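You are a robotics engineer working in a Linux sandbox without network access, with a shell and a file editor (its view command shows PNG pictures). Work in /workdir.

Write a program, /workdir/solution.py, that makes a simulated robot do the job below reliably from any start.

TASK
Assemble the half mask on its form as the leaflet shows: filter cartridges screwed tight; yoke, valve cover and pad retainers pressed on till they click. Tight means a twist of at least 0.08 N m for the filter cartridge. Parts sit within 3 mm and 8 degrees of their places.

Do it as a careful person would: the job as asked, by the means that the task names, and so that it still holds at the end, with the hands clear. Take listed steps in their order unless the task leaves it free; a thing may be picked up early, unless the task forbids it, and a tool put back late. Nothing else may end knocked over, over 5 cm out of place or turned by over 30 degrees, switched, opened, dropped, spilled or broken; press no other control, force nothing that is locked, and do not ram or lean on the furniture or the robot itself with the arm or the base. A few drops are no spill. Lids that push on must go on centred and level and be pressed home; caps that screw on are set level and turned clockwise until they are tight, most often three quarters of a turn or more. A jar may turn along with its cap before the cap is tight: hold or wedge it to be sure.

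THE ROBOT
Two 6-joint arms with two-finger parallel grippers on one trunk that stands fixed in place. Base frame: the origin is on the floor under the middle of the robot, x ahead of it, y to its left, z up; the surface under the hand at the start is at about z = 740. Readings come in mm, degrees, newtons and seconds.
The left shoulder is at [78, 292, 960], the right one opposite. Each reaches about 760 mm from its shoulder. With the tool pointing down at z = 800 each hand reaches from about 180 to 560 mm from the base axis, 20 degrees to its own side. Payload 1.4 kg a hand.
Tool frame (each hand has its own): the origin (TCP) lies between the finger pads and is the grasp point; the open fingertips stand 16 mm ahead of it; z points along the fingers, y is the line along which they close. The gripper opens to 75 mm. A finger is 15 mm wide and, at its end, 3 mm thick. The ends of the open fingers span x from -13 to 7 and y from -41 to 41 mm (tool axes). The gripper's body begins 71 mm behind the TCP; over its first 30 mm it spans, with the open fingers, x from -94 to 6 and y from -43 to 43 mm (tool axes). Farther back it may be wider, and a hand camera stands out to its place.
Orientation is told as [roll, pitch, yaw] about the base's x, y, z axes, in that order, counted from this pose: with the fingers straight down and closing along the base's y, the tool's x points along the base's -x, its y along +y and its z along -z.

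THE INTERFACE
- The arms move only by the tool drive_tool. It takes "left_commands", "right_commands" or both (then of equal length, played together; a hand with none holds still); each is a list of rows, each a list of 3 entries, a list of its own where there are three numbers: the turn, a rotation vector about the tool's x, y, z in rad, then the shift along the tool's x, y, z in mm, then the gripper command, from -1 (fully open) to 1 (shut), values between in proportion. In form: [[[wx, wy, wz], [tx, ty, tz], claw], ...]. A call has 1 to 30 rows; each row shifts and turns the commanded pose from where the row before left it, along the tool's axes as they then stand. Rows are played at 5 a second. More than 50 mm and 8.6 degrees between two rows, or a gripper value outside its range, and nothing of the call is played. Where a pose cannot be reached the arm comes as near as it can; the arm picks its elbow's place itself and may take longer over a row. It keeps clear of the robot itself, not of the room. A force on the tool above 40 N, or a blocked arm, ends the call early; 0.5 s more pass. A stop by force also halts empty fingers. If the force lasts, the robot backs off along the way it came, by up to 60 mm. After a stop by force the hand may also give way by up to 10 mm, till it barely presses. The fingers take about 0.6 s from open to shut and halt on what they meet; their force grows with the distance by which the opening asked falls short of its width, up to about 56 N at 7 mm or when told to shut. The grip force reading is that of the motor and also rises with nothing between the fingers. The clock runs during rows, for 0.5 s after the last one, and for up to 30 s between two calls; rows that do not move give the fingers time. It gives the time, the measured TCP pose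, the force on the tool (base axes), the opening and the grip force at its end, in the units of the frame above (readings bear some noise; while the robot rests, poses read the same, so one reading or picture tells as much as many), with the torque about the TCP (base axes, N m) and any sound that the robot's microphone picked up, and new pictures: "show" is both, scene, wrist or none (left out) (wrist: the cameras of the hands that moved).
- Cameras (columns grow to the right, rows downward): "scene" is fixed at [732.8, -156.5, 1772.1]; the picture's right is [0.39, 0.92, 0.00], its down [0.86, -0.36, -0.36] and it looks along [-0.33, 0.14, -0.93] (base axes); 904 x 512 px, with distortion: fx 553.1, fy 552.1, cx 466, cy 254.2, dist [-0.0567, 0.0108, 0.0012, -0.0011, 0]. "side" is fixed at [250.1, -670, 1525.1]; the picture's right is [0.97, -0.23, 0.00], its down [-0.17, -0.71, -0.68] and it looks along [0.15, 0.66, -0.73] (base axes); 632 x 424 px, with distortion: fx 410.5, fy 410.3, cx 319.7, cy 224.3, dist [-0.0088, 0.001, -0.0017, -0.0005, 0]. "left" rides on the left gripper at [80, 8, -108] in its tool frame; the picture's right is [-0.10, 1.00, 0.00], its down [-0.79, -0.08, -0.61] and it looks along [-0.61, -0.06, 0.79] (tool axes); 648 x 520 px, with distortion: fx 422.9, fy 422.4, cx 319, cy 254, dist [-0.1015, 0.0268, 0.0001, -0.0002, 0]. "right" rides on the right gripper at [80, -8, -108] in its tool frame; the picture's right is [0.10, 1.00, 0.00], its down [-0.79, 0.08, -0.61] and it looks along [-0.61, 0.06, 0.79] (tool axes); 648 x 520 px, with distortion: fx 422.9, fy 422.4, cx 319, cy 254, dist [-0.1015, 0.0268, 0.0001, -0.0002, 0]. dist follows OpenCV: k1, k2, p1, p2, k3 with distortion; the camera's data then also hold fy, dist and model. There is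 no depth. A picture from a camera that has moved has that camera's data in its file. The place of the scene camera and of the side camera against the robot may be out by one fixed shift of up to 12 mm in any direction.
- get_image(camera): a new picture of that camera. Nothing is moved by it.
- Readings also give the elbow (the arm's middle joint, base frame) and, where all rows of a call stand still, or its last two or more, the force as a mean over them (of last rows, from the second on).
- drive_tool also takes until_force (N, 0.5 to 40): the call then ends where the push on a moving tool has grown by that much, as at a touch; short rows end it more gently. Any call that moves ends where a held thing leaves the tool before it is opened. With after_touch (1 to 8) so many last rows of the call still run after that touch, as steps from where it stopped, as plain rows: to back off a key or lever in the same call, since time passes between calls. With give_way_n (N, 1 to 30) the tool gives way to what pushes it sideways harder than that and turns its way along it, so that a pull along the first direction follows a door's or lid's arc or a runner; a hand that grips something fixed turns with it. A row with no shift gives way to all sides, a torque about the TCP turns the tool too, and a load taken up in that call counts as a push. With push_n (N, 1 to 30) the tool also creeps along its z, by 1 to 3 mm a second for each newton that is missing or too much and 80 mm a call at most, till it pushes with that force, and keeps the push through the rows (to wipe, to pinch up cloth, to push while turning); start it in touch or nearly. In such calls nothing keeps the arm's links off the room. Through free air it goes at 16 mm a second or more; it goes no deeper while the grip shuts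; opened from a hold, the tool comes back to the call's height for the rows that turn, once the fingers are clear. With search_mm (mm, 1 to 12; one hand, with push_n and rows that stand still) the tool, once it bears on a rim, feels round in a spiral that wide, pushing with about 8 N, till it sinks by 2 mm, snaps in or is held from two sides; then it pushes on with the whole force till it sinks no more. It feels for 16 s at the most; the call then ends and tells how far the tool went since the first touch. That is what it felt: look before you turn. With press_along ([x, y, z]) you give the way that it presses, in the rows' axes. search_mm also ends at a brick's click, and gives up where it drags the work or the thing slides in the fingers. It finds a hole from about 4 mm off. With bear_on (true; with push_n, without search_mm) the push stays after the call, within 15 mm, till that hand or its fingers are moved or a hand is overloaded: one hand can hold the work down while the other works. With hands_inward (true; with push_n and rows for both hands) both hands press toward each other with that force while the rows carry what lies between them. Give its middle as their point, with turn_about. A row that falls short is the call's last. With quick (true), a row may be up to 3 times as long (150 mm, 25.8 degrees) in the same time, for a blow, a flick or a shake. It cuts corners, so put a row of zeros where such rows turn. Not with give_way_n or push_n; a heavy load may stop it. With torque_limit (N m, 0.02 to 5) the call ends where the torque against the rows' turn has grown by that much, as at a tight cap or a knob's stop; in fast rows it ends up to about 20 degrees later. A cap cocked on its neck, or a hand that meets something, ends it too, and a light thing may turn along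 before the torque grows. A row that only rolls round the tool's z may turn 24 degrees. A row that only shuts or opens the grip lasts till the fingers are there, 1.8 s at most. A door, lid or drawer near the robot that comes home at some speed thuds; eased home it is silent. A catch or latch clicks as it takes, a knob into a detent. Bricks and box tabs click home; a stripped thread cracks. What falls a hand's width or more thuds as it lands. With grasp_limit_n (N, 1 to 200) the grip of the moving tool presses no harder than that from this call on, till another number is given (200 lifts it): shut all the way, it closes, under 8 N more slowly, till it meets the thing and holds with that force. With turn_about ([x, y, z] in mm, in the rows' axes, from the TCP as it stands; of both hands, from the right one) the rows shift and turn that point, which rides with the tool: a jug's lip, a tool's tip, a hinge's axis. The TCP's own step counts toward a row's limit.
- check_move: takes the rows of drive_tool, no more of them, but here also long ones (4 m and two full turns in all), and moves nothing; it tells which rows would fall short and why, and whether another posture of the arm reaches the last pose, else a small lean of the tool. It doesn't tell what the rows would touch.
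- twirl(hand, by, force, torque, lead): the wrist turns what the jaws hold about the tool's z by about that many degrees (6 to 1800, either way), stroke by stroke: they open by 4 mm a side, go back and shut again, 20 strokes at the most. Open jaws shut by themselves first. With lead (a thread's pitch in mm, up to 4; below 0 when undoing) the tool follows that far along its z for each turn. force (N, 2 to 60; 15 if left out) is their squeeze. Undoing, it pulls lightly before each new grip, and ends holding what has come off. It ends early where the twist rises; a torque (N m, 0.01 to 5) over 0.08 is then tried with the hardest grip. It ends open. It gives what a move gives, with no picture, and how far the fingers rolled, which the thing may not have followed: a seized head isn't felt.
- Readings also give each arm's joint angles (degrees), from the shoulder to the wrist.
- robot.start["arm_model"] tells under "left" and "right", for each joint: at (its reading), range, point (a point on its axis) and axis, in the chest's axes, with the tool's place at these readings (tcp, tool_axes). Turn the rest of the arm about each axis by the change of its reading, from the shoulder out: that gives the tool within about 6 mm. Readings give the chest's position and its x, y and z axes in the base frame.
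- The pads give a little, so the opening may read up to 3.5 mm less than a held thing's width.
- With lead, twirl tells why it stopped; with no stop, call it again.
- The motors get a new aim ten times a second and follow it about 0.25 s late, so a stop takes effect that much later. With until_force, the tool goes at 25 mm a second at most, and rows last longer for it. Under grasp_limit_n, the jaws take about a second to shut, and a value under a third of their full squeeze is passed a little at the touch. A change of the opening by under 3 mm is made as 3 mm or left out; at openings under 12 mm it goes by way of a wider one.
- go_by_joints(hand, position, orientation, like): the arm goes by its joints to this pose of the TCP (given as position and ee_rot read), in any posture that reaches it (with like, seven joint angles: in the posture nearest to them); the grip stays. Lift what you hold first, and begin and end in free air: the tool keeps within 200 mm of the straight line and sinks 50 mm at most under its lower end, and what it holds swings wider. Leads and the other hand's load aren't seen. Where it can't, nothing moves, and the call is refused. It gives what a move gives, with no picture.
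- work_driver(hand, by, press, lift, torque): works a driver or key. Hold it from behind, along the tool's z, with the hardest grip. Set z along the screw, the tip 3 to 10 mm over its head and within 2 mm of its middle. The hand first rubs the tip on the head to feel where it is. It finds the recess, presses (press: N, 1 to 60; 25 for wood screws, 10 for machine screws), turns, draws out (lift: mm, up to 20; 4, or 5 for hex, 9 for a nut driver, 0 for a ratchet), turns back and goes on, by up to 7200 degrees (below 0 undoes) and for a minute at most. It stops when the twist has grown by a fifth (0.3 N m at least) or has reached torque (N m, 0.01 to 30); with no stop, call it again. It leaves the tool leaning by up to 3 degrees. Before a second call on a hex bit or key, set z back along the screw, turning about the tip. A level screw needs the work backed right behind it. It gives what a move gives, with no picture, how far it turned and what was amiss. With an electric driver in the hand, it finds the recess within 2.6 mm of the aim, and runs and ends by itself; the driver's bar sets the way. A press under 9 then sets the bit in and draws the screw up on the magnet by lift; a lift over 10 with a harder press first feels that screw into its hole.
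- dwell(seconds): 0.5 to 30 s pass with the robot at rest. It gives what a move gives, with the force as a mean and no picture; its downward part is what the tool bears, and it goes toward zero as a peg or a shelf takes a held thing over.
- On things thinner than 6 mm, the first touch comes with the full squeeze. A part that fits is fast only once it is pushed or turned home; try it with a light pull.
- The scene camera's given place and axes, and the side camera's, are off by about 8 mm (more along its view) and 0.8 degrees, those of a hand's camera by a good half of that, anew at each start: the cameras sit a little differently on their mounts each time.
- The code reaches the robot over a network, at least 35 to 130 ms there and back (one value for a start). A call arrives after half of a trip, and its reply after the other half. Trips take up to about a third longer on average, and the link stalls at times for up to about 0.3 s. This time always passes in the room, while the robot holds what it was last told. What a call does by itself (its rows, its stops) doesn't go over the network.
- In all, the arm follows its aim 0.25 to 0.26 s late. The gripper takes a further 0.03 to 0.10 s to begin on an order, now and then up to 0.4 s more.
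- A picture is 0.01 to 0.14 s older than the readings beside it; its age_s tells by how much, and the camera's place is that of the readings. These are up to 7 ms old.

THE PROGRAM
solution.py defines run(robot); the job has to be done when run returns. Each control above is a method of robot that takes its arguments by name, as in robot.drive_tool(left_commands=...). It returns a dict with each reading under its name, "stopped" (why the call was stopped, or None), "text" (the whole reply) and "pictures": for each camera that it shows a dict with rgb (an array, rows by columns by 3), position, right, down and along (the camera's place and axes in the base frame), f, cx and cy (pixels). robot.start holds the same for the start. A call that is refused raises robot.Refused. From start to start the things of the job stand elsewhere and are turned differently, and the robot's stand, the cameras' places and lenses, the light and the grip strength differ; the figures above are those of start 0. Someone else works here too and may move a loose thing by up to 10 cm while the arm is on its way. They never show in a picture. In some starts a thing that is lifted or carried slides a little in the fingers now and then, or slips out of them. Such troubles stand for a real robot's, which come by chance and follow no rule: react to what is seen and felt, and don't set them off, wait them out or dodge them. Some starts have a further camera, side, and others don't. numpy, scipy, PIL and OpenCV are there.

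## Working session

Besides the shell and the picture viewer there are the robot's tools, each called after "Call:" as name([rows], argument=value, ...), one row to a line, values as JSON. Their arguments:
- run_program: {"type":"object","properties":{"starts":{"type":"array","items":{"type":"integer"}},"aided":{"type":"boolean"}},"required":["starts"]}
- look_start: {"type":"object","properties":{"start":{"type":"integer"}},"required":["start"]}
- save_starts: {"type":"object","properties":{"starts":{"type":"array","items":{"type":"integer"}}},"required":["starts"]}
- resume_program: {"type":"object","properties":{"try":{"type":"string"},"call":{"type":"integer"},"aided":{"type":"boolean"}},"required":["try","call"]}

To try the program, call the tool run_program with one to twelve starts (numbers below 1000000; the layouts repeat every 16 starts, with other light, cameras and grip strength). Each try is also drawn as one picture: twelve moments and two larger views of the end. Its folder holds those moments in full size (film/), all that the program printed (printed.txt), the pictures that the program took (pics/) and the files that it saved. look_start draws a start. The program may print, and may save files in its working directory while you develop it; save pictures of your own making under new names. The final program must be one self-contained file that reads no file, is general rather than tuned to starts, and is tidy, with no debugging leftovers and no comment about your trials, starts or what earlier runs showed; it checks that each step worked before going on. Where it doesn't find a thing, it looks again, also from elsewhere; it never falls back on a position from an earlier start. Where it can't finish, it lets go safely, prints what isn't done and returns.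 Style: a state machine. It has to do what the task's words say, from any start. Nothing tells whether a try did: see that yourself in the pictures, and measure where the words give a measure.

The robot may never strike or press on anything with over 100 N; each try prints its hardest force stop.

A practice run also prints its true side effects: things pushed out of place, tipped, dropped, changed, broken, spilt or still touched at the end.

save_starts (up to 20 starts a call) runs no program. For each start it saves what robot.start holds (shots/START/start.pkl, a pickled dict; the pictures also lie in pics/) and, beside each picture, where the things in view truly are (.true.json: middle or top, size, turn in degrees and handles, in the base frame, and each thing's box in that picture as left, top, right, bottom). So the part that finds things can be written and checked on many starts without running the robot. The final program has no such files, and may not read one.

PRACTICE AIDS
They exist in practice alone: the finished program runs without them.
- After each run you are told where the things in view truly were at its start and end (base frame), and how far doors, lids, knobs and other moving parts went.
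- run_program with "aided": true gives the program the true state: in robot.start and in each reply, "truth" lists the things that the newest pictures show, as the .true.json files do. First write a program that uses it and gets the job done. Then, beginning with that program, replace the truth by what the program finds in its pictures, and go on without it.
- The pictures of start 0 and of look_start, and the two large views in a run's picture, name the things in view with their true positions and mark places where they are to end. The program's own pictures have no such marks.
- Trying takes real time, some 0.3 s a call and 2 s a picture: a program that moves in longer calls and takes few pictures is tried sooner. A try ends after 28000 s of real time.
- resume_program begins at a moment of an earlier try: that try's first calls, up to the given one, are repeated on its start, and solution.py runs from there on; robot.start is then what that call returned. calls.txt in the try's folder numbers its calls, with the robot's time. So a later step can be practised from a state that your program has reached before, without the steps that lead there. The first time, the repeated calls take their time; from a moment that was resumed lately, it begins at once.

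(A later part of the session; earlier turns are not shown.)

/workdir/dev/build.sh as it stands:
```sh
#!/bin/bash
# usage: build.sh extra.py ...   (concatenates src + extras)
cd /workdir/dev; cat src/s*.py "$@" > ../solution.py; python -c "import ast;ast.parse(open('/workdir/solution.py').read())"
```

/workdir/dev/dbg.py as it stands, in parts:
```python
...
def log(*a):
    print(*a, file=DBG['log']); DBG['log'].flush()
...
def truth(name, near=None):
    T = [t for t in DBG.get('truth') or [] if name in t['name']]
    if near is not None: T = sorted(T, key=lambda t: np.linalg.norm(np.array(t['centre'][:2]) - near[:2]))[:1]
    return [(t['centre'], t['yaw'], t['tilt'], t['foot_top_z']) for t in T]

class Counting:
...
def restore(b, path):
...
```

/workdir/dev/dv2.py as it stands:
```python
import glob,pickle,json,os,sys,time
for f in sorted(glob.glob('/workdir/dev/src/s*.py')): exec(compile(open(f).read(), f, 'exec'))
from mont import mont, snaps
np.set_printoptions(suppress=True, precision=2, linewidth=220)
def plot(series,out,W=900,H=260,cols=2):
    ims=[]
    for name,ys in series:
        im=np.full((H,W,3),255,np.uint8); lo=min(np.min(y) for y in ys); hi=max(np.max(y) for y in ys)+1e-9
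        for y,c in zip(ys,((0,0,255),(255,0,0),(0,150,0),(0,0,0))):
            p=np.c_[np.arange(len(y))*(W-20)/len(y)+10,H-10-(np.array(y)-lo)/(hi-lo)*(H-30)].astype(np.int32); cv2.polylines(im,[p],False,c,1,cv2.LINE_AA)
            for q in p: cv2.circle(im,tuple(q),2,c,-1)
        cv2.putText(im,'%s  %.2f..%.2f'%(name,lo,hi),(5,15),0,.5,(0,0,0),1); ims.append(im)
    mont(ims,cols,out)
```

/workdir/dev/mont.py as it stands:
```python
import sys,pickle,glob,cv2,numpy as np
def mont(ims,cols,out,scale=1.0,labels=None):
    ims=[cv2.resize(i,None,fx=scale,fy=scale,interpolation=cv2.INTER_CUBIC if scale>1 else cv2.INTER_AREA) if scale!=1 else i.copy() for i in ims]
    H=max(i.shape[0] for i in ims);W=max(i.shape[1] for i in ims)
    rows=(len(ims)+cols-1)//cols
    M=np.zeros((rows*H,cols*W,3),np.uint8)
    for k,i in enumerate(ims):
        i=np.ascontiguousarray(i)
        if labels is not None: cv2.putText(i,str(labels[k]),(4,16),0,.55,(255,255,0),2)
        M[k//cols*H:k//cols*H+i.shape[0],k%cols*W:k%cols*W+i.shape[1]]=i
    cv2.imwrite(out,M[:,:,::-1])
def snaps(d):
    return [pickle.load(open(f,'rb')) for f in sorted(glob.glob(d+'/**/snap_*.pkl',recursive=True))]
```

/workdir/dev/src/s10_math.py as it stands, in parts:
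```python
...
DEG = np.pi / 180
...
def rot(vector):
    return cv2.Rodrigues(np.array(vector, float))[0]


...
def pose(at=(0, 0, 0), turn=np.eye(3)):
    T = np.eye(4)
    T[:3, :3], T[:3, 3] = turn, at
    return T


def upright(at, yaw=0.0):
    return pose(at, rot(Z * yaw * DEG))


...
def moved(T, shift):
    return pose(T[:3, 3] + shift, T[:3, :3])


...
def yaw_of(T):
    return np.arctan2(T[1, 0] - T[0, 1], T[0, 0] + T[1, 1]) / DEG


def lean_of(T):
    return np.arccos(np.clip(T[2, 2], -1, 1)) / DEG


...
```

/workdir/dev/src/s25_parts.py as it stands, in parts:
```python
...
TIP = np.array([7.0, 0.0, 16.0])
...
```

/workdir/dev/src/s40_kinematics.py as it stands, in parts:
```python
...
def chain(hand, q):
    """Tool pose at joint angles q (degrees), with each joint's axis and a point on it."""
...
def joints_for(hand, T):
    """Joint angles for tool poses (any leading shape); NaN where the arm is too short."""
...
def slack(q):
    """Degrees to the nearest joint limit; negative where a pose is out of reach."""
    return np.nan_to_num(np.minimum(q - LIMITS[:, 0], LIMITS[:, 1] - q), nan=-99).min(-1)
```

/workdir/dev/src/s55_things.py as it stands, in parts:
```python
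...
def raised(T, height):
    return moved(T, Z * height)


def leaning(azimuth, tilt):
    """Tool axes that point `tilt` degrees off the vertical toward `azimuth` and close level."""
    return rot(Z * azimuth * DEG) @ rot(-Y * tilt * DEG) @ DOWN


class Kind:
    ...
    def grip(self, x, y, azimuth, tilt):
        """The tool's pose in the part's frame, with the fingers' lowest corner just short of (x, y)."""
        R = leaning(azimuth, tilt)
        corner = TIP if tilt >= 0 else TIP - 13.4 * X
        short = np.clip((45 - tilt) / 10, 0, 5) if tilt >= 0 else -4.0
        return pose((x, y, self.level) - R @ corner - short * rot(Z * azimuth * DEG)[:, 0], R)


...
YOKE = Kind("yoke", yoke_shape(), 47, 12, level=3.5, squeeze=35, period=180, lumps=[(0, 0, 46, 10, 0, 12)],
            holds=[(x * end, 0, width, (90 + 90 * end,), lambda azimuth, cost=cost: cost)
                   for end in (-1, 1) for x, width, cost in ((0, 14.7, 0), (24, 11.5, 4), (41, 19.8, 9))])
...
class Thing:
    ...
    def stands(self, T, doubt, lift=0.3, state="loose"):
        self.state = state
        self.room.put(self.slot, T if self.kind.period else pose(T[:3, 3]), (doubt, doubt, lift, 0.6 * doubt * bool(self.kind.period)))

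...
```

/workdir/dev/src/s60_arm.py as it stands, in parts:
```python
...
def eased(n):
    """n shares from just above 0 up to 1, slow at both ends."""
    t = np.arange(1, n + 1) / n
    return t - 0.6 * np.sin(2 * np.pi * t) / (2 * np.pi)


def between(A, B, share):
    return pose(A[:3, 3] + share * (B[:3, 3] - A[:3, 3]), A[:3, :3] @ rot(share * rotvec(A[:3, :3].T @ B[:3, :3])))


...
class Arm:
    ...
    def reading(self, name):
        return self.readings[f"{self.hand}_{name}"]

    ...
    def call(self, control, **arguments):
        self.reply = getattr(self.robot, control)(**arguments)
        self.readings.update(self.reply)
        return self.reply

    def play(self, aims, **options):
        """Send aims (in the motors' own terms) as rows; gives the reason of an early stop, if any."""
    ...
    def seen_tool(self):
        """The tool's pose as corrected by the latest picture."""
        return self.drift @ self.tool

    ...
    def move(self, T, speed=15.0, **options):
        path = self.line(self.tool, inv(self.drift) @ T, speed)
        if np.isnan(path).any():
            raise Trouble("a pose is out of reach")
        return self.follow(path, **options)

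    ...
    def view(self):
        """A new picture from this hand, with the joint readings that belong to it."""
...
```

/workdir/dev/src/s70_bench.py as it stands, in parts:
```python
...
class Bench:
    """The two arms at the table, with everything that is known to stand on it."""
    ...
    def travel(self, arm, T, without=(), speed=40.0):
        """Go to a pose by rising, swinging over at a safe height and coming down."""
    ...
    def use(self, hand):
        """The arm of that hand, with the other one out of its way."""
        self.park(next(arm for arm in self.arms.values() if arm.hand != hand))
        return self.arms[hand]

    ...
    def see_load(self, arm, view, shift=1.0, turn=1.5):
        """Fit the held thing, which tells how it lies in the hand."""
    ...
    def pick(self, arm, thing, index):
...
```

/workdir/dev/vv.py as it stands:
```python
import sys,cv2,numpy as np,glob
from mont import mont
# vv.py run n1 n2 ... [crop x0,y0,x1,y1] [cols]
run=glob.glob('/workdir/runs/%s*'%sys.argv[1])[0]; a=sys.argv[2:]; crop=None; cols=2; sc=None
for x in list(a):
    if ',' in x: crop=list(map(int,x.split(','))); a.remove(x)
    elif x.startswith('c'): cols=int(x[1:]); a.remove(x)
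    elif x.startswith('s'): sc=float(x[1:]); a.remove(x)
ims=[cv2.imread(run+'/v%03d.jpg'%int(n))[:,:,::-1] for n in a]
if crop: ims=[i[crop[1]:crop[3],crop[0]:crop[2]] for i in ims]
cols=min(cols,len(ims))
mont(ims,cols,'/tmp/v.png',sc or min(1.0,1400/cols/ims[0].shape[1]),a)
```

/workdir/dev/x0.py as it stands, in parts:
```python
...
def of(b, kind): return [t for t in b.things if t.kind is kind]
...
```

View /tmp/v.png

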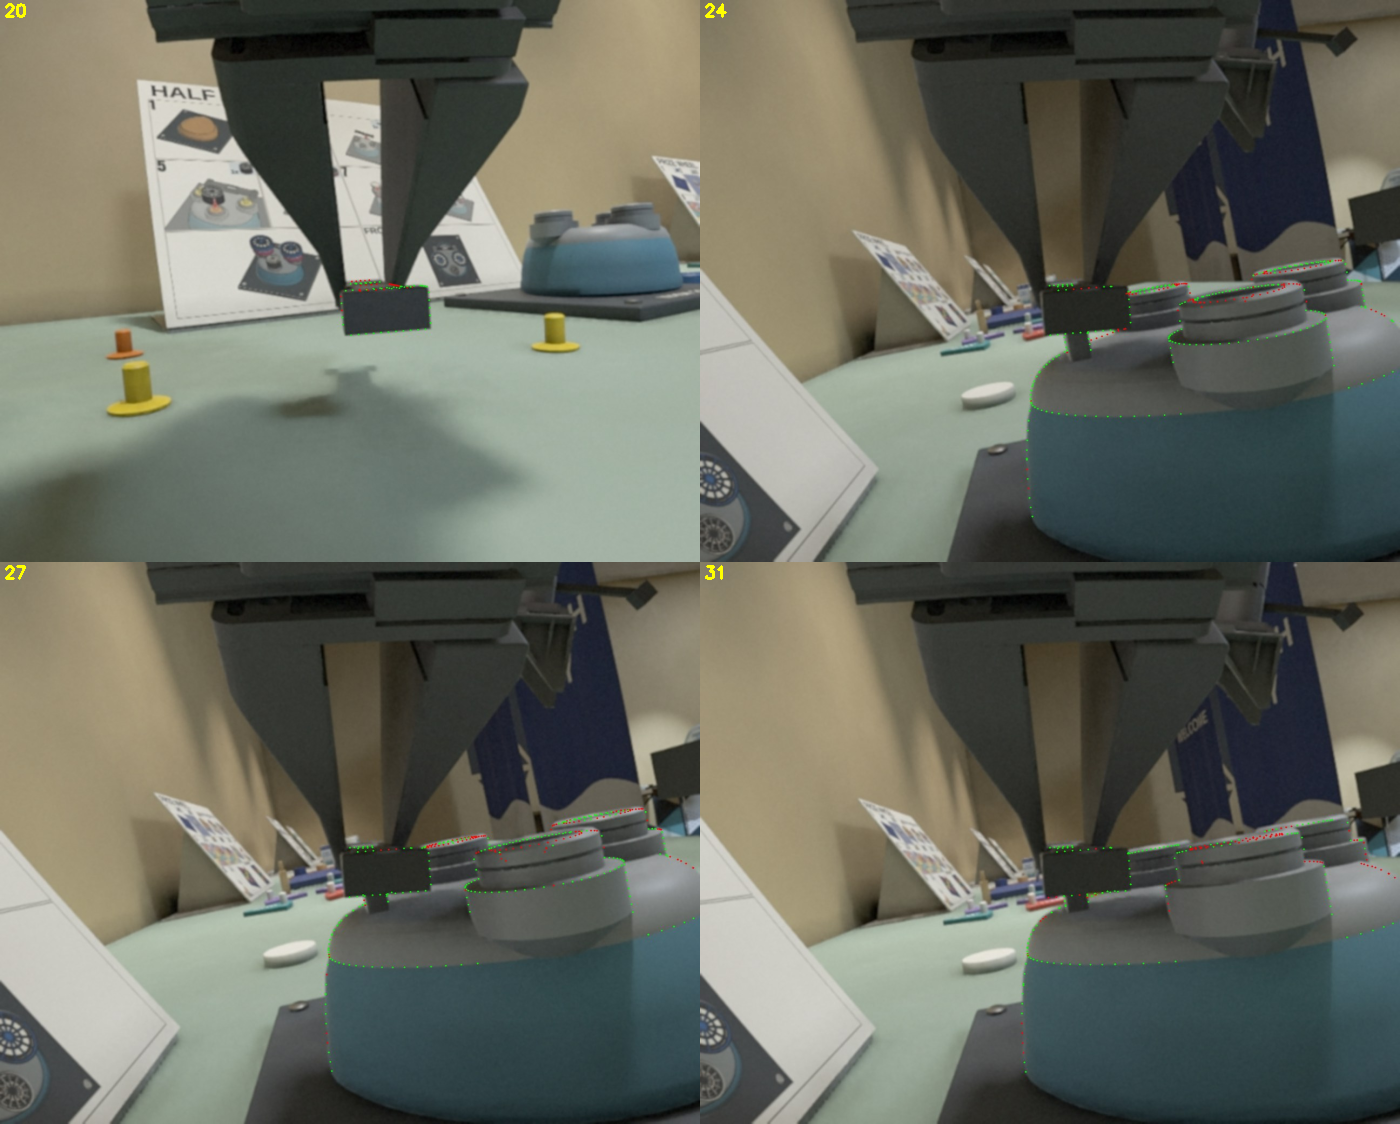

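```bash
cd /workdir/dev; cat > t7.py <<'E'
exec(open('dv2.py').read())
D=[];Tq=[]
for run in sys.argv[1:]:
  for h,aim,read,F,M,ja,w,ff,st in pickle.load(open(glob.glob('../runs/%s*/mot.pkl'%run)[0],'rb')):
    q=joints_for(h,read); T,ax,pt=chain(h,q)
    J=np.c_[np.cross(ax,T[:3,3]-pt)/1000,ax]
    D.append(joints_for(h,aim)-q); Tq.append(-J@np.r_[F,M])
D=np.array(D);Tq=np.array(Tq)
for j in range(6):
    A=np.c_[D[:,j]*DEG,np.ones(len(D))]; c=np.linalg.lstsq(A,Tq[:,j],rcond=None)[0]; print(j,c,np.std(Tq[:,j]-A@c),np.std(Tq[:,j]),np.ptp(D[:,j]))
print(np.c_[D,Tq][-12:])
E
python t7.py 013 012
cat > t8.py <<'E'
exec(open('dv2.py').read())
for mode in ('roll','skew'):
 for fy in (0,80,180):
  for off in (0,41):
    row=[]
    for tilt in (0,10,20,30,40):
        for th in range(0,50):
            R=rot(-Y*th*DEG)@leaning(-90,tilt) if mode=='roll' else leaning(-90,tilt)@rot(X*th*DEG*(1 if (leaning(-90,tilt)@rot(X*.1))[0,2]>0 else -1))
            T=pose(np.array([595,fy+off,812])-R@TIP,R)
            if min(slack(joints_for('left',T)),slack(joints_for('left',raised(T,20))))>8: break
        row.append(th)
    print(mode,fy,off,row)
E
python t8.py
```

```text
0 [-1.42  0.1 ] 0.3621016978213972 0.3621357209454656 1.2040879885027422
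1 [29.23 -0.09] 0.6605868437105321 0.7442019643574826 3.6782439585050213
2 [23.58 -0.07] 0.977613723929635 1.00445414878523 3.320034954947225
3 [-5.05 -0.15] 0.8486406206451296 0.8499881036552583 3.6700867961642274
4 [15.77 -0.05] 0.18591637536920735 0.20545292665042925 2.5615441356119746
5 [13.84 -0.01] 0.11245508489214172 0.1276213059531269 1.3443638049725593
[[-0.1  -0.11  0.34 -1.13 -0.16  0.1   0.32 -0.19 -0.27 -0.22 -0.11  0.08]
 [-0.11  0.07 -0.08 -0.34  0.27 -0.29  0.06  0.19  1.06  0.91  0.03 -0.07]
 [-0.1  -0.06 -0.06 -0.26 -0.27  0.07 -0.24 -0.29 -0.62 -0.49  0.03  0.03]
 [-0.03  0.62 -0.5  -0.06 -0.03  0.13  0.13 -1.66 -3.83 -3.1  -0.17  0.23]
 [-0.11  0.42 -0.01 -0.45 -0.04  0.22 -0.21 -0.25 -0.38 -0.27  0.05 -0.02]
 [-0.04 -0.75 -0.06  0.24 -0.05  0.02  0.31 -2.05 -2.36 -1.46 -0.06  0.01]
 [-0.09 -0.8   0.58 -0.25 -0.06  0.08  0.08  0.1   0.28  0.24 -0.   -0.07]
 [ 0.14  0.34 -0.29  0.31 -0.   -0.07 -0.29  0.86  0.72  0.32  0.16 -0.1 ]
 [ 0.31  0.48  0.46 -0.99  0.25  0.38  0.32  0.64  0.37  0.23 -0.09  0.03]
 [ 0.37  0.22  0.37 -0.45  0.34  0.3   0.17  0.84  0.67  0.36 -0.02 -0.  ]
 [ 0.3  -0.39  0.35 -0.48  0.33  0.25  0.11 -0.5  -0.02 -0.09 -0.12  0.04]
 [ 0.13  0.23 -0.16  0.15  0.27  0.17  0.32 -0.65 -0.05 -0.08 -0.2   0.15]]
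roll 0 0 [37, 28, 22, 17, 12]
roll 0 41 [29, 23, 17, 13, 9]
roll 80 0 [23, 18, 14, 10, 7]
roll 80 41 [19, 14, 11, 8, 6]
roll 180 0 [13, 10, 8, 7, 6]
roll 180 41 [10, 8, 7, 6, 6]
skew 0 0 [37, 30, 23, 17, 11]
skew 0 41 [29, 23, 18, 13, 8]
skew 80 0 [23, 19, 14, 10, 6]
skew 80 41 [19, 15, 11, 8, 5]
skew 180 0 [13, 10, 8, 6, 5]
skew 180 41 [10, 9, 7, 6, 6]
```

```bash
cd /workdir/dev; python t7.py 013; python - <<'E'
import pickle,numpy as np
np.set_printoptions(suppress=True, precision=2, linewidth=220)
for h,aim,read,F,M,ja,w,ff,st in pickle.load(open('../runs/013_start0/mot.pkl','rb'))[-12:]: print(aim[:3,3],read[:3,3],F,M,ja)
E
```

```text
0 [-14.2    0.15] 0.4215582465122699 0.4244248895229457 1.0555418259367162
1 [30.9  -0.02] 0.610553529661237 0.7450381988883275 3.6782439585050213
2 [13.7 -0. ] 0.8585690166428334 0.8725385294101525 3.320034954947225
3 [ 4.76 -0.09] 0.8014368506486629 0.803069390454133 3.6700867961642274
4 [19.51 -0.06] 0.21605984971474781 0.2501227316346086 2.5615441356119746
5 [19.92 -0.04] 0.12423212697898288 0.1516029654467741 1.3443638049725593
[[ 0.3  -0.37  0.2  -0.53  0.3   0.16 -0.66 -1.53 -1.62 -0.81  0.2  -0.11]
 [ 0.07  0.36 -0.58  0.4  -0.38 -0.26 -0.26 -0.52 -0.75 -0.67  0.1  -0.13]
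 [-0.04  0.97 -1.6   0.92 -0.35  0.2   0.93  0.34  0.17  0.02 -0.21 -0.01]
 [-0.13  0.07 -0.07 -0.06 -0.32  0.35 -0.12 -0.27 -0.53 -0.53  0.07 -0.06]
 [ 0.01 -0.6   0.23 -0.26 -0.02  0.57  2.03  1.31  2.69  2.78 -0.87  0.59]
 [ 0.16 -1.06  0.86 -0.79  0.19  0.49  0.54 -0.01  0.5   0.66 -0.24  0.15]
 [ 0.17 -0.16 -0.56  0.34 -0.15  0.06  0.84 -0.01  0.64  0.81 -0.4   0.18]
 [ 0.23  1.63 -2.32  1.4   0.28 -0.15  0.66  0.64  0.53  0.28 -0.08  0.04]
 [ 0.37  1.47 -1.15  0.37  0.25  0.15 -0.74  0.1  -1.79 -2.3   0.73 -0.48]
 [ 0.36  2.62 -2.39  1.18  0.59 -0.29  0.16  1.37  0.12 -0.69  0.41 -0.14]
 [ 0.43  2.08  0.13 -1.82  0.15 -0.34  0.5   2.57  0.67 -0.73  0.39 -0.19]
 [ 0.84  2.58  0.93 -2.27  2.18 -0.78 -0.6   1.84 -0.94 -2.41  1.   -0.61]]
[434.15 256.24 785.07] [432.8 257.5 782.4] [-1.9, -1.7, -3.6] [0.01, -0.07, 0.05] [1.1, 22.8, 0.0, 146.1, -36.1, 73.9, -15.2]
[593.09 -16.77 852.7 ] [594.  -15.3 853.1] [-2.9, 1.2, -0.3] [0.01, 0.0, 0.01] [23.0, 68.8, 0.0, 34.7, 45.5, 48.5, -60.2]
[594.25 -16.17 835.76] [594.2 -15.6 837.3] [0.4, 1.4, 0.6] [0.02, -0.01, 0.06] [22.8, 69.4, 0.0, 37.3, 42.3, 47.7, -59.8]
[595.06 -14.19 832.71] [594.9 -14.6 832.5] [-2.5, 1.3, 0.1] [0.03, -0.04, -0.03] [22.3, 71.9, 0.0, 33.6, 44.3, 46.3, -59.5]
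[597.22 -14.65 840.46] [596.5 -14.  835.2] [13.6, -4.2, -0.8] [-0.03, -0.01, 0.01] [22.0, 71.9, 0.0, 33.4, 44.0, 45.4, -59.5]
[596.7  -16.34 839.96] [595.9 -14.5 833.1] [3.5, -1.0, -0.8] [-0.04, 0.01, -0.02] [22.3, 71.1, 0.0, 35.4, 42.6, 46.1, -59.1]
[594.34 -20.19 835.99] [594.4 -17.8 831.3] [4.4, -1.1, -1.0] [0.0, -0.01, 0.03] [22.5, 70.6, 0.0, 37.1, 40.8, 45.8, -58.5]
[593.82 -19.45 825.03] [594.3 -17.8 830.6] [1.5, 0.4, 0.9] [-0.01, 0.06, -0.03] [22.6, 70.1, 0.0, 38.2, 40.1, 46.0, -58.9]
[592.62 -20.74 820.84] [594.7 -17.9 830.1] [-11.9, 5.7, 3.0] [0.0, -0.03, 0.0] [22.4, 70.6, 0.0, 37.4, 40.4, 45.5, -58.7]
[593.34 -20.27 814.57] [595.6 -18.7 830.1] [-4.1, 2.9, 3.4] [-0.03, 0.04, -0.09] [22.6, 72.2, 0.0, 33.9, 42.9, 45.9, -58.8]
[594.79 -22.64 809.92] [596.  -18.6 829.7] [-5.1, 3.9, 5.7] [0.1, -0.02, 0.03] [22.3, 73.6, 0.0, 31.3, 44.4, 44.9, -58.8]
[593.33 -20.59 796.74] [595.8 -18.  828.5] [-13.3, 6.7, 6.5] [0.09, 0.05, 0.04] [22.0, 73.1, 0.0, 33.2, 42.7, 43.7, -58.2]
```

```bash
cd /workdir/dev; cat > x3.py <<'E'
def run(robot):
    robot = Counting(robot)
    b = Bench(robot); restore(b, '/workdir/runs/013_start0/state_face.pkl')
    yoke = of(b, YOKE)[0]; a = b.use('left')
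    YOKE.grips = list(YOKE.grips); YOKE.widths = list(YOKE.widths)
    for mode, th, tilt, x, w, level in (('roll', 20, 25, 0, 14.7, 5), ('skew', 20, 25, 0, 14.7, 5), ('roll', 20, 25, 41, 19.8, 4), ('roll', 14, 35, 24, 11.5, 6.5)):
        R = rot(X * th * DEG) @ leaning(180, tilt) if mode == 'roll' else leaning(180, tilt) @ rot(X * th * DEG)
        tips = np.array([[7, s * w / 2, 16] for s in (-1, 1)]) @ R.T
        YOKE.grips.append(pose(np.array([x + 2, 0, level]) - R @ TIP + Z * (R @ TIP - tips)[:, 2].max(), R)); YOKE.widths.append(w)
        b.opening = lambda w: w + 12
        try: b.pick(a, yoke, len(YOKE.grips) - 1)
        except Trouble as e: log('trouble', e); continue
        E = a.seen_tool() @ a.in_hand
        log(mode, th, 'lean', lean_of(E), yaw_of(E), truth('yoke'))
        a.call('dwell', seconds=10); b.see_load(a, a.view()); log(truth('yoke'))
        a.move(raised(a.seen_tool(), -26), speed=6); a.grip(w + 12); yoke.stands(upright((*(a.seen_tool() @ a.in_hand)[:2, 3], b.room.table), yaw_of(E)), 3); a.load = None
        a.move(raised(a.seen_tool(), 40))
    a = b.use('right'); a.grip(0, grasp_limit_n=20); rec = []
    for at, az, tilt in (((400, -470, 0), -20, 15), ((580, -330, 0), 0, 35), ((560, -400, 0), 30, 40)):
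        R = leaning(az, tilt); T = pose(np.array(at) + Z * b.room.table - R @ TIP, R)
        b.travel(a, raised(T, 20)); a.move(raised(T, -1), speed=5); A0 = a.aim
        for d in ((0, 0, -10), (0, 0, -20), (0, 0, -35), (0, 0, -50), (6, 0, -50), (-6, 0, -50), (0, 12, -50), (0, -12, -50), (0, 0, -65), (0, 0, -35), (0, 0, -15), (0, 0, 0)):
            if a.play([between(a.aim, moved(A0, d), s) for s in eased(4)] + [moved(A0, d)] * 3): break
            rec.append((a.aim, a.read, a.reading('force'), a.reading('wrist_torque'))); log(d, a.read[:3, 3], a.reading('force'), a.reading('wrist_torque'), joints_for('right', a.aim) - joints_for('right', a.read))
        a.move(raised(T, 30))
    pickle.dump(rec, open('press.pkl', 'wb'))
E
./build.sh dbg.py x0.py x3.py
```

```text
(no output)
```

Call:
resume_program(try="013_start0", call=49, aided=true)

```text
start 0: the program ran to its end; ended at 221 s after 83 calls; force stops 2, the hardest at 43 N; side effects: none; picture: runs/014_start0/film.png
truly, at the start (base frame, mm): mask facepiece middle [589.0, 153.0, 773.0], turned -89.0 degrees; inlet valve middle [447.0, 154.0, 748.0], turned 134.0 degrees; inlet valve middle [475.0, 327.0, 748.0], turned -105.0 degrees; outlet valve middle [601.0, 334.0, 748.0], turned -16.0 degrees; dust pad middle [479.0, -238.0, 745.0], turned -161.0 degrees; dust pad middle [655.0, -242.0, 745.0], turned -25.0 degrees; valve cover middle [478.0, 404.0, 752.0], turned -105.0 degrees; strap yoke middle [436.0, 254.0, 746.0], turned 157.0 degrees; filter cartridge middle [302.0, 35.0, 758.0], turned 129.0 degrees; pad retainer middle [370.0, -371.0, 747.0], turned -13.0 degrees; filter cartridge middle [318.0, -79.0, 758.0], turned 15.0 degrees; pad retainer middle [554.0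, -184.0, 747.0], turned 179.0 degrees
truly, at the end (base frame, mm): mask facepiece middle [554.0, -20.0, 783.0], turned -90.0 degrees; inlet valve middle [447.0, 154.0, 748.0], turned 134.0 degrees; inlet valve middle [475.0, 327.0, 748.0], turned -105.0 degrees; outlet valve middle [601.0, 334.0, 748.0], turned -16.0 degrees; dust pad middle [479.0, -238.0, 745.0], turned -161.0 degrees; dust pad middle [655.0, -242.0, 745.0], turned -25.0 degrees; valve cover middle [478.0, 404.0, 752.0], turned -105.0 degrees; strap yoke middle [441.0, 248.0, 746.0], turned 149.0 degrees; filter cartridge middle [302.0, 35.0, 758.0], turned 129.0 degrees; pad retainer middle [370.0, -371.0, 747.0], turned -13.0 degrees; filter cartridge middle [318.0, -79.0, 758.0], turned 15.0 degrees; pad retainer middle [554.0, -184.0, 747.0], turned 179.0 degrees; red wedge middle [590.0, -609.0, 753.0], turned 0.0 degrees; yellow wedge middle [493.0, -609.0, 753.0], turned 180.0 degrees; teal wedge middle [723.0, -609.0, 753.0], turned 180.0 degrees; purple wedge middle [608.0, -722.0, 753.0], turned 177.0 degrees
```

```bash
cd /workdir/runs/014_start0; cat log.txt | cut -c1-190; cd /workdir/dev; L=$(grep load ../runs/014_start0/log.txt | awk 'NR%2==0{print substr($1,2)}'); python vv.py 014 $L 300,200,1100,900
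```

```text
  v000 see yoke OK score 0.70 n 302 surprise 1.5 sd [0.09 0.27 0.73] at [437.03 250.37 740.73] 156.5 drift [0.84 0.13 1.43]
  v001 see yoke OK score 0.70 n 293 surprise 0.8 sd [0.08 0.13 0.63] at [437.11 250.23 740.39] 156.5 drift [0.51 0.02 0.83]
  v002 see yoke OK score 0.70 n 310 surprise 0.8 sd [0.08 0.09 0.6 ] at [437.13 250.61 740.11] 156.5 drift [ 0.17 -0.84  0.61]
  v003 see yoke OK score 0.69 n 318 surprise 0.6 sd [0.08 0.09 0.58] at [437.05 250.52 739.99] 156.5 drift [0.57 0.19 0.56]
  v004 see yoke OK score 0.67 n 317 surprise 0.5 sd [0.08 0.09 0.58] at [437.04 250.54 739.98] 156.5 drift [ 0.41 -0.07  0.4 ]
  v005 load yoke OK score 0.57 n 226 surprise 4.8 sd [0.14 0.1  0.6 ] moved [ 0.22 -0.65  1.75] [ 5.32 -0.65 -3.81] w 14.0
roll 20 lean 6.430539293819085 157.83287146140037 [([437.0, 253.0, 771.0], 158.0, 13, [762.0, 779.0])]
  v006 load yoke OK score 0.80 n 221 surprise 3.2 sd [0.12 0.09 0.56] moved [ 0.12 -0.54  0.41] [ 4.29  0.02 -2.04] w 14.0
[([437.0, 253.0, 771.0], 158.0, 13, [763.0, 779.0])]
  v007 see yoke OK score 0.73 n 300 surprise 0.8 sd [0.09 0.26 0.69] at [440.46 247.04 740.01] 157.6 drift [0.49 0.19 0.64]
  v008 see yoke OK score 0.73 n 281 surprise 0.5 sd [0.08 0.13 0.56] at [440.36 246.79 739.92] 157.7 drift [0.46 0.19 0.44]
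  v009 see yoke OK score 0.70 n 294 surprise 0.3 sd [0.1  0.09 0.56] at [440.28 246.79 739.91] 157.7 drift [ 0.34 -0.09  0.24]
  v010 load yoke FAIL score 0.42 n 223 surprise 2.8 sd [0.22 0.22 0.83] moved [0. 0. 0.] [0. 0. 0.] w 14.0
skew 20 lean 0.34103617857869994 157.74652721796423 [([439.0, 248.0, 773.0], 149.0, 19, [764.0, 782.0])]
  v011 load yoke FAIL score 0.39 n 234 surprise 2.9 sd [0.23 0.18 0.84] moved [0. 0. 0.] [0. 0. 0.] w 14.0
[([440.0, 248.0, 774.0], 149.0, 18, [765.0, 783.0])]
  v012 see yoke FAIL score 0.51 n 255 surprise 3.2 sd [0.14 0.24 0.91] at [441.56 245.13 739.95] 157.7 drift [ 0.27 -0.02  0.18]
trouble the yoke is not where it was
  v013 see yoke FAIL score 0.50 n 223 surprise 3.1 sd [0.12 0.34 0.87] at [441.56 245.13 739.95] 157.7 drift [ 0.26 -0.02  0.2 ]
trouble the yoke is not where it was
(0, 0, -10) [ 408.3 -466.9  757.3] [-4.2, 1.6, 10.3] [0.08, 0.0, 0.03] [ 0.1   2.22  0.41 -2.36  0.4   0.13]
(0, 0, -20) [ 408.1 -467.1  756.5] [-4.0, 2.7, 16.0] [0.09, 0.06, 0.05] [ 0.14  3.65  0.66 -4.13  0.4   0.17]
(0, 0, -35) [ 408.2 -467.2  755.2] [-9.8, 5.0, 25.6] [0.14, 0.1, 0.07] [ 0.14  5.85  0.89 -6.66  0.38  0.17]
(0, 0, -50) [ 407.8 -466.3  751.8] [-9.8, 3.5, 32.9] [0.23, 0.1, 0.07] [  0.01   7.35   1.87 -10.24   0.28   0.09]
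(6, 0, -50) [ 408.8 -466.6  752.4] [-9.4, 3.2, 33.0] [0.25, 0.2, 0.12] [  0.29   7.38   1.85 -11.24   0.21   0.4 ]
(-6, 0, -50) [ 407.  -468.2  752.7] [-6.4, 2.5, 32.5] [0.23, 0.28, 0.03] [-0.1   7.25  2.48 -9.94  0.12 -0.24]
(0, 12, -50) [ 408.2 -464.4  752. ] [-9.0, 2.0, 32.6] [0.35, 0.23, 0.07] [ 0.69  7.22  2.24 -9.75 -1.05  1.02]
(0, -12, -50) [ 407.5 -469.8  752.8] [-8.5, 6.3, 32.3] [0.17, 0.23, -0.03] [ -0.62   7.44   1.88 -11.23   1.08  -1.15]
  t=175 STOPPED stopped in row 4 (right hand): the force on the tool passed its limit at 43 N (the readings are from after the stop); the commanded pose is now the measured one
  t=175 reply {'stops so far': '1, the hardest at 43 N', 'stopped in row 4 (right hand)': 'the force on the tool passed its limit at 43 N (the readings are from after the stop); the commande
  t=176 reply {'stops so far': '1, the hardest at 43 N'}
  t=180 reply {'stops so far': '1, the hardest at 43 N'}
  t=182 reply {'stops so far': '1, the hardest at 43 N'}
  t=184 reply {'stops so far': '1, the hardest at 43 N'}
(0, 0, -10) [ 588.6 -322.7  759.5] [-7.8, -0.3, 9.5] [0.0, 0.07, 0.05] [ 0.11  1.16  0.35 -0.71 -0.52  0.68]
  t=186 reply {'stops so far': '1, the hardest at 43 N'}
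(0, 0, -20) [ 588.9 -322.5  758.6] [-12.5, -0.2, 15.5] [0.01, 0.1, 0.04] [ 0.05  2.43  0.44 -2.06 -0.65  0.63]
  t=188 reply {'stops so far': '1, the hardest at 43 N'}
(0, 0, -35) [ 588.7 -322.4  757.2] [-16.9, 1.0, 24.1] [0.08, 0.2, 0.07] [ 0.04  4.52  0.21 -3.92 -0.66  0.63]
  t=189 STOPPED stopped in row 5 (right hand): the force on the tool passed its limit at 40 N (the readings are from after the stop); the commanded pose is now the measured one
  t=189 reply {'stops so far': '2, the hardest at 43 N', 'stopped in row 5 (right hand)': 'the force on the tool passed its limit at 40 N (the readings are from after the stop); the commande
  t=190 reply {'stops so far': '2, the hardest at 43 N'}
  t=194 reply {'stops so far': '2, the hardest at 43 N'}
  t=196 reply {'stops so far': '2, the hardest at 43 N'}
  t=198 reply {'stops so far': '2, the hardest at 43 N'}
(0, 0, -10) [ 570.5 -395.6  758.2] [-6.2, 0.8, 7.0] [-0.04, 0.04, 0.01] [-0.12  1.27 -0.42  0.8   0.54 -0.51]
  t=200 reply {'stops so far': '2, the hardest at 43 N'}
(0, 0, -20) [ 571.2 -395.6  757.3] [-8.4, 0.6, 10.7] [0.01, 0.16, 0.0] [ 0.21  2.31 -0.14 -0.45  1.61 -0.89]
  t=202 reply {'stops so far': '2, the hardest at 43 N'}
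(0, 0, -35) [ 571.2 -396.3  755.5] [-13.4, -0.2, 18.8] [0.03, 0.11, 0.08] [ 0.87  3.93  0.04 -2.36  3.51 -0.96]
  t=204 reply {'stops so far': '2, the hardest at 43 N'}
(0, 0, -50) [ 571.5 -397.   754. ] [-17.0, -1.4, 24.4] [0.06, 0.2, 0.08] [ 1.57  5.55  0.21 -4.2   5.47 -1.71]
  t=206 reply {'stops so far': '2, the hardest at 43 N'}
(6, 0, -50) [ 572.6 -396.8  753.8] [-17.3, -1.3, 24.5] [0.09, 0.17, 0.09] [ 1.72  5.67  0.4  -5.89  5.42 -2.35]
  t=208 reply {'stops so far': '2, the hardest at 43 N'}
(-6, 0, -50) [ 571.6 -396.5  753.9] [-12.9, -1.8, 24.0] [0.11, 0.25, 0.0] [ 1.38  4.81  1.48 -3.98  5.46 -2.76]
  t=210 reply {'stops so far': '2, the hardest at 43 N'}
(0, 12, -50) [ 572.1 -395.2  754.2] [-15.8, -4.2, 24.7] [0.21, 0.13, 0.14] [ 2.52  5.49  0.41 -3.85  4.88 -2.27]
  t=212 reply {'stops so far': '2, the hardest at 43 N'}
(0, -12, -50) [ 572.4 -398.1  753.5] [-15.6, 0.7, 22.9] [0.16, 0.23, -0.01] [ 0.83  5.02  0.88 -4.89  6.76 -3.14]
  t=214 reply {'stops so far': '2, the hardest at 43 N'}
(0, 0, -65) [ 572.8 -397.4  752.3] [-16.5, -4.0, 31.4] [0.14, 0.36, 0.05] [ 2.21  6.73  1.46 -7.36  7.4  -2.83]
  t=216 reply {'stops so far': '2, the hardest at 43 N'}
(0, 0, -35) [ 572.5 -396.4  755.7] [-7.9, -3.1, 16.5] [0.24, 0.25, 0.02] [ 1.28  3.31  1.17 -3.1   4.67 -2.52]
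  t=218 reply {'stops so far': '2, the hardest at 43 N'}
(0, 0, -15) [ 572.3 -395.9  757.4] [-2.3, -2.7, 8.5] [0.13, 0.07, -0.02] [ 0.5   1.34  0.04  0.63  2.5  -1.33]
  t=220 reply {'stops so far': '2, the hardest at 43 N'}
(0, 0, 0) [ 572.  -395.3  759.2] [1.7, -0.6, 1.1] [0.1, 0.01, -0.03] [ 0.25 -0.39 -0.13  2.39  1.91 -0.97]
  t=221 reply {'stops so far': '2, the hardest at 43 N'}
```

View /tmp/v.png

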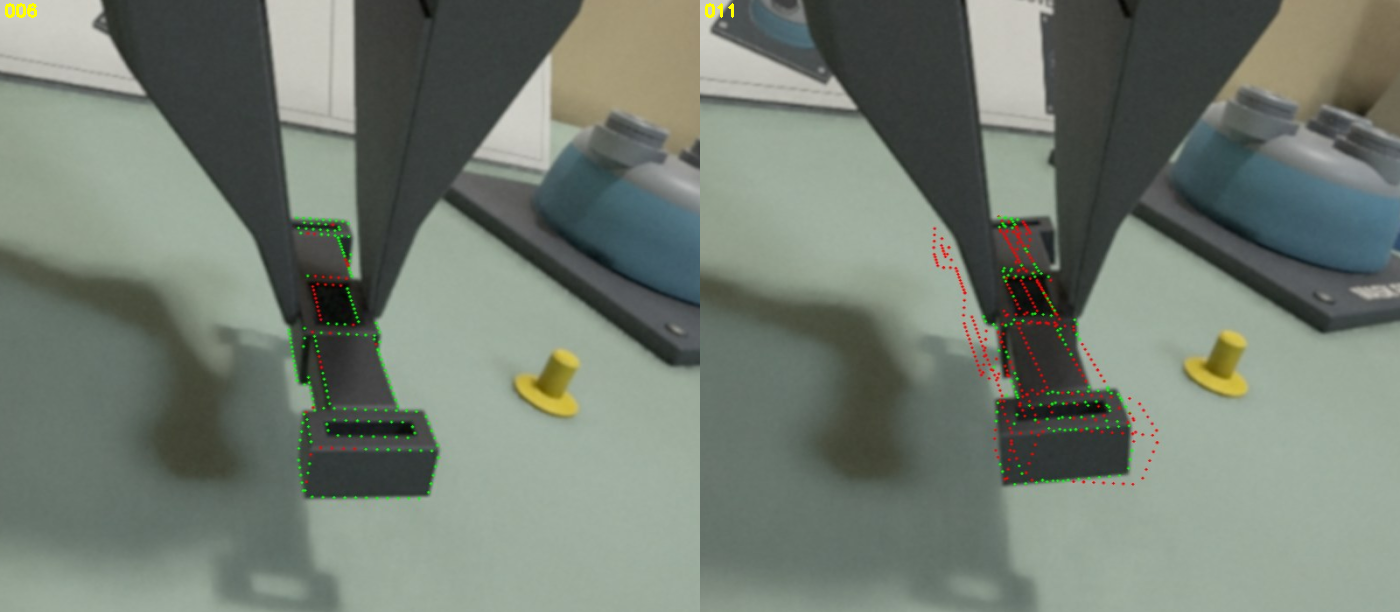

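```bash
cd /workdir/dev; cat > t7.py <<'E'
exec(open('dv2.py').read())
R=pickle.load(open('../runs/014_start0/press.pkl','rb'))
D=[];Tq=[];Js=[]
for aim,read,F,M in R:
    h='right';q=joints_for(h,read); T,ax,pt=chain(h,q)
    J=np.c_[np.cross(ax,T[:3,3]-pt)/1000,ax]; Js.append(J)
    D.append(joints_for(h,aim)-q); Tq.append(-J@np.r_[F,M])
D=np.array(D);Tq=np.array(Tq)
for j in range(6):
    A=np.c_[D[:,j]*DEG,np.ones(len(D))]; c=np.linalg.lstsq(A,Tq[:,j],rcond=None)[0]; print(j,c,np.std(Tq[:,j]-A@c),np.std(Tq[:,j]),np.ptp(D[:,j]))
K=np.array([80,80,80,10,10,10.])
for d,J,r in list(zip(D,Js,R))[::2]: print(-np.linalg.solve(J,K*d*DEG), r[2], r[3])
E
python t7.py
```

```text
0 [82.86  0.07] 0.3159701735702948 1.1883456905822984 3.1380654335183067
1 [69.46  1.61] 1.0750955543447944 2.9989791599604176 7.827799793801091
2 [59.18  0.52] 0.6349036565715885 1.0533874486830652 2.8957288671444132
3 [ 8.71 -0.3 ] 0.4446670337891186 0.7390697134693125 13.635588075082248
4 [ 9.59 -0.06] 0.17888878992739968 0.47009182767743307 8.448037501689775
5 [ 8.34 -0.02] 0.08091951982261313 0.20207219346573674 4.1607070586787955
[-4.48  1.53  9.77 -0.02 -0.51  0.07] [-4.2, 1.6, 10.3] [0.08, 0.0, 0.03]
[-12.48   5.08  25.85  -0.34  -1.44   0.13] [-9.8, 5.0, 25.6] [0.14, 0.1, 0.07]
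[-9.95  3.19 33.96  0.39 -0.19  0.14] [-9.4, 3.2, 33.0] [0.25, 0.2, 0.12]
[-7.84  0.48 33.76  0.83  0.41  0.16] [-9.0, 2.0, 32.6] [0.35, 0.23, 0.07]
[-1.52 -0.36  4.34 -0.06  0.3   0.07] [-7.8, -0.3, 9.5] [0.0, 0.07, 0.05]
[-14.96   0.39  17.18  -0.1   -0.59   0.08] [-16.9, 1.0, 24.1] [0.08, 0.2, 0.07]
[-10.17   2.59   8.05  -0.35  -1.3   -0.65] [-8.4, 0.6, 10.7] [0.01, 0.16, 0.0]
[-19.73   0.33  21.05  -0.05  -1.22  -0.45] [-17.0, -1.4, 24.4] [0.06, 0.2, 0.08]
[-6.53 -3.83 18.64  0.76  1.33  0.67] [-12.9, -1.8, 24.0] [0.11, 0.25, 0.0]
[-11.46  -0.15  19.32   0.31   0.28   0.04] [-15.6, 0.7, 22.9] [0.16, 0.23, -0.01]
[-3.53 -4.06 12.87  0.96  1.1   0.64] [-7.9, -3.1, 16.5] [0.24, 0.25, 0.02]
[-0.78 -0.01 -2.44  0.46 -1.   -0.26] [1.7, -0.6, 1.1] [0.1, 0.01, -0.03]
```

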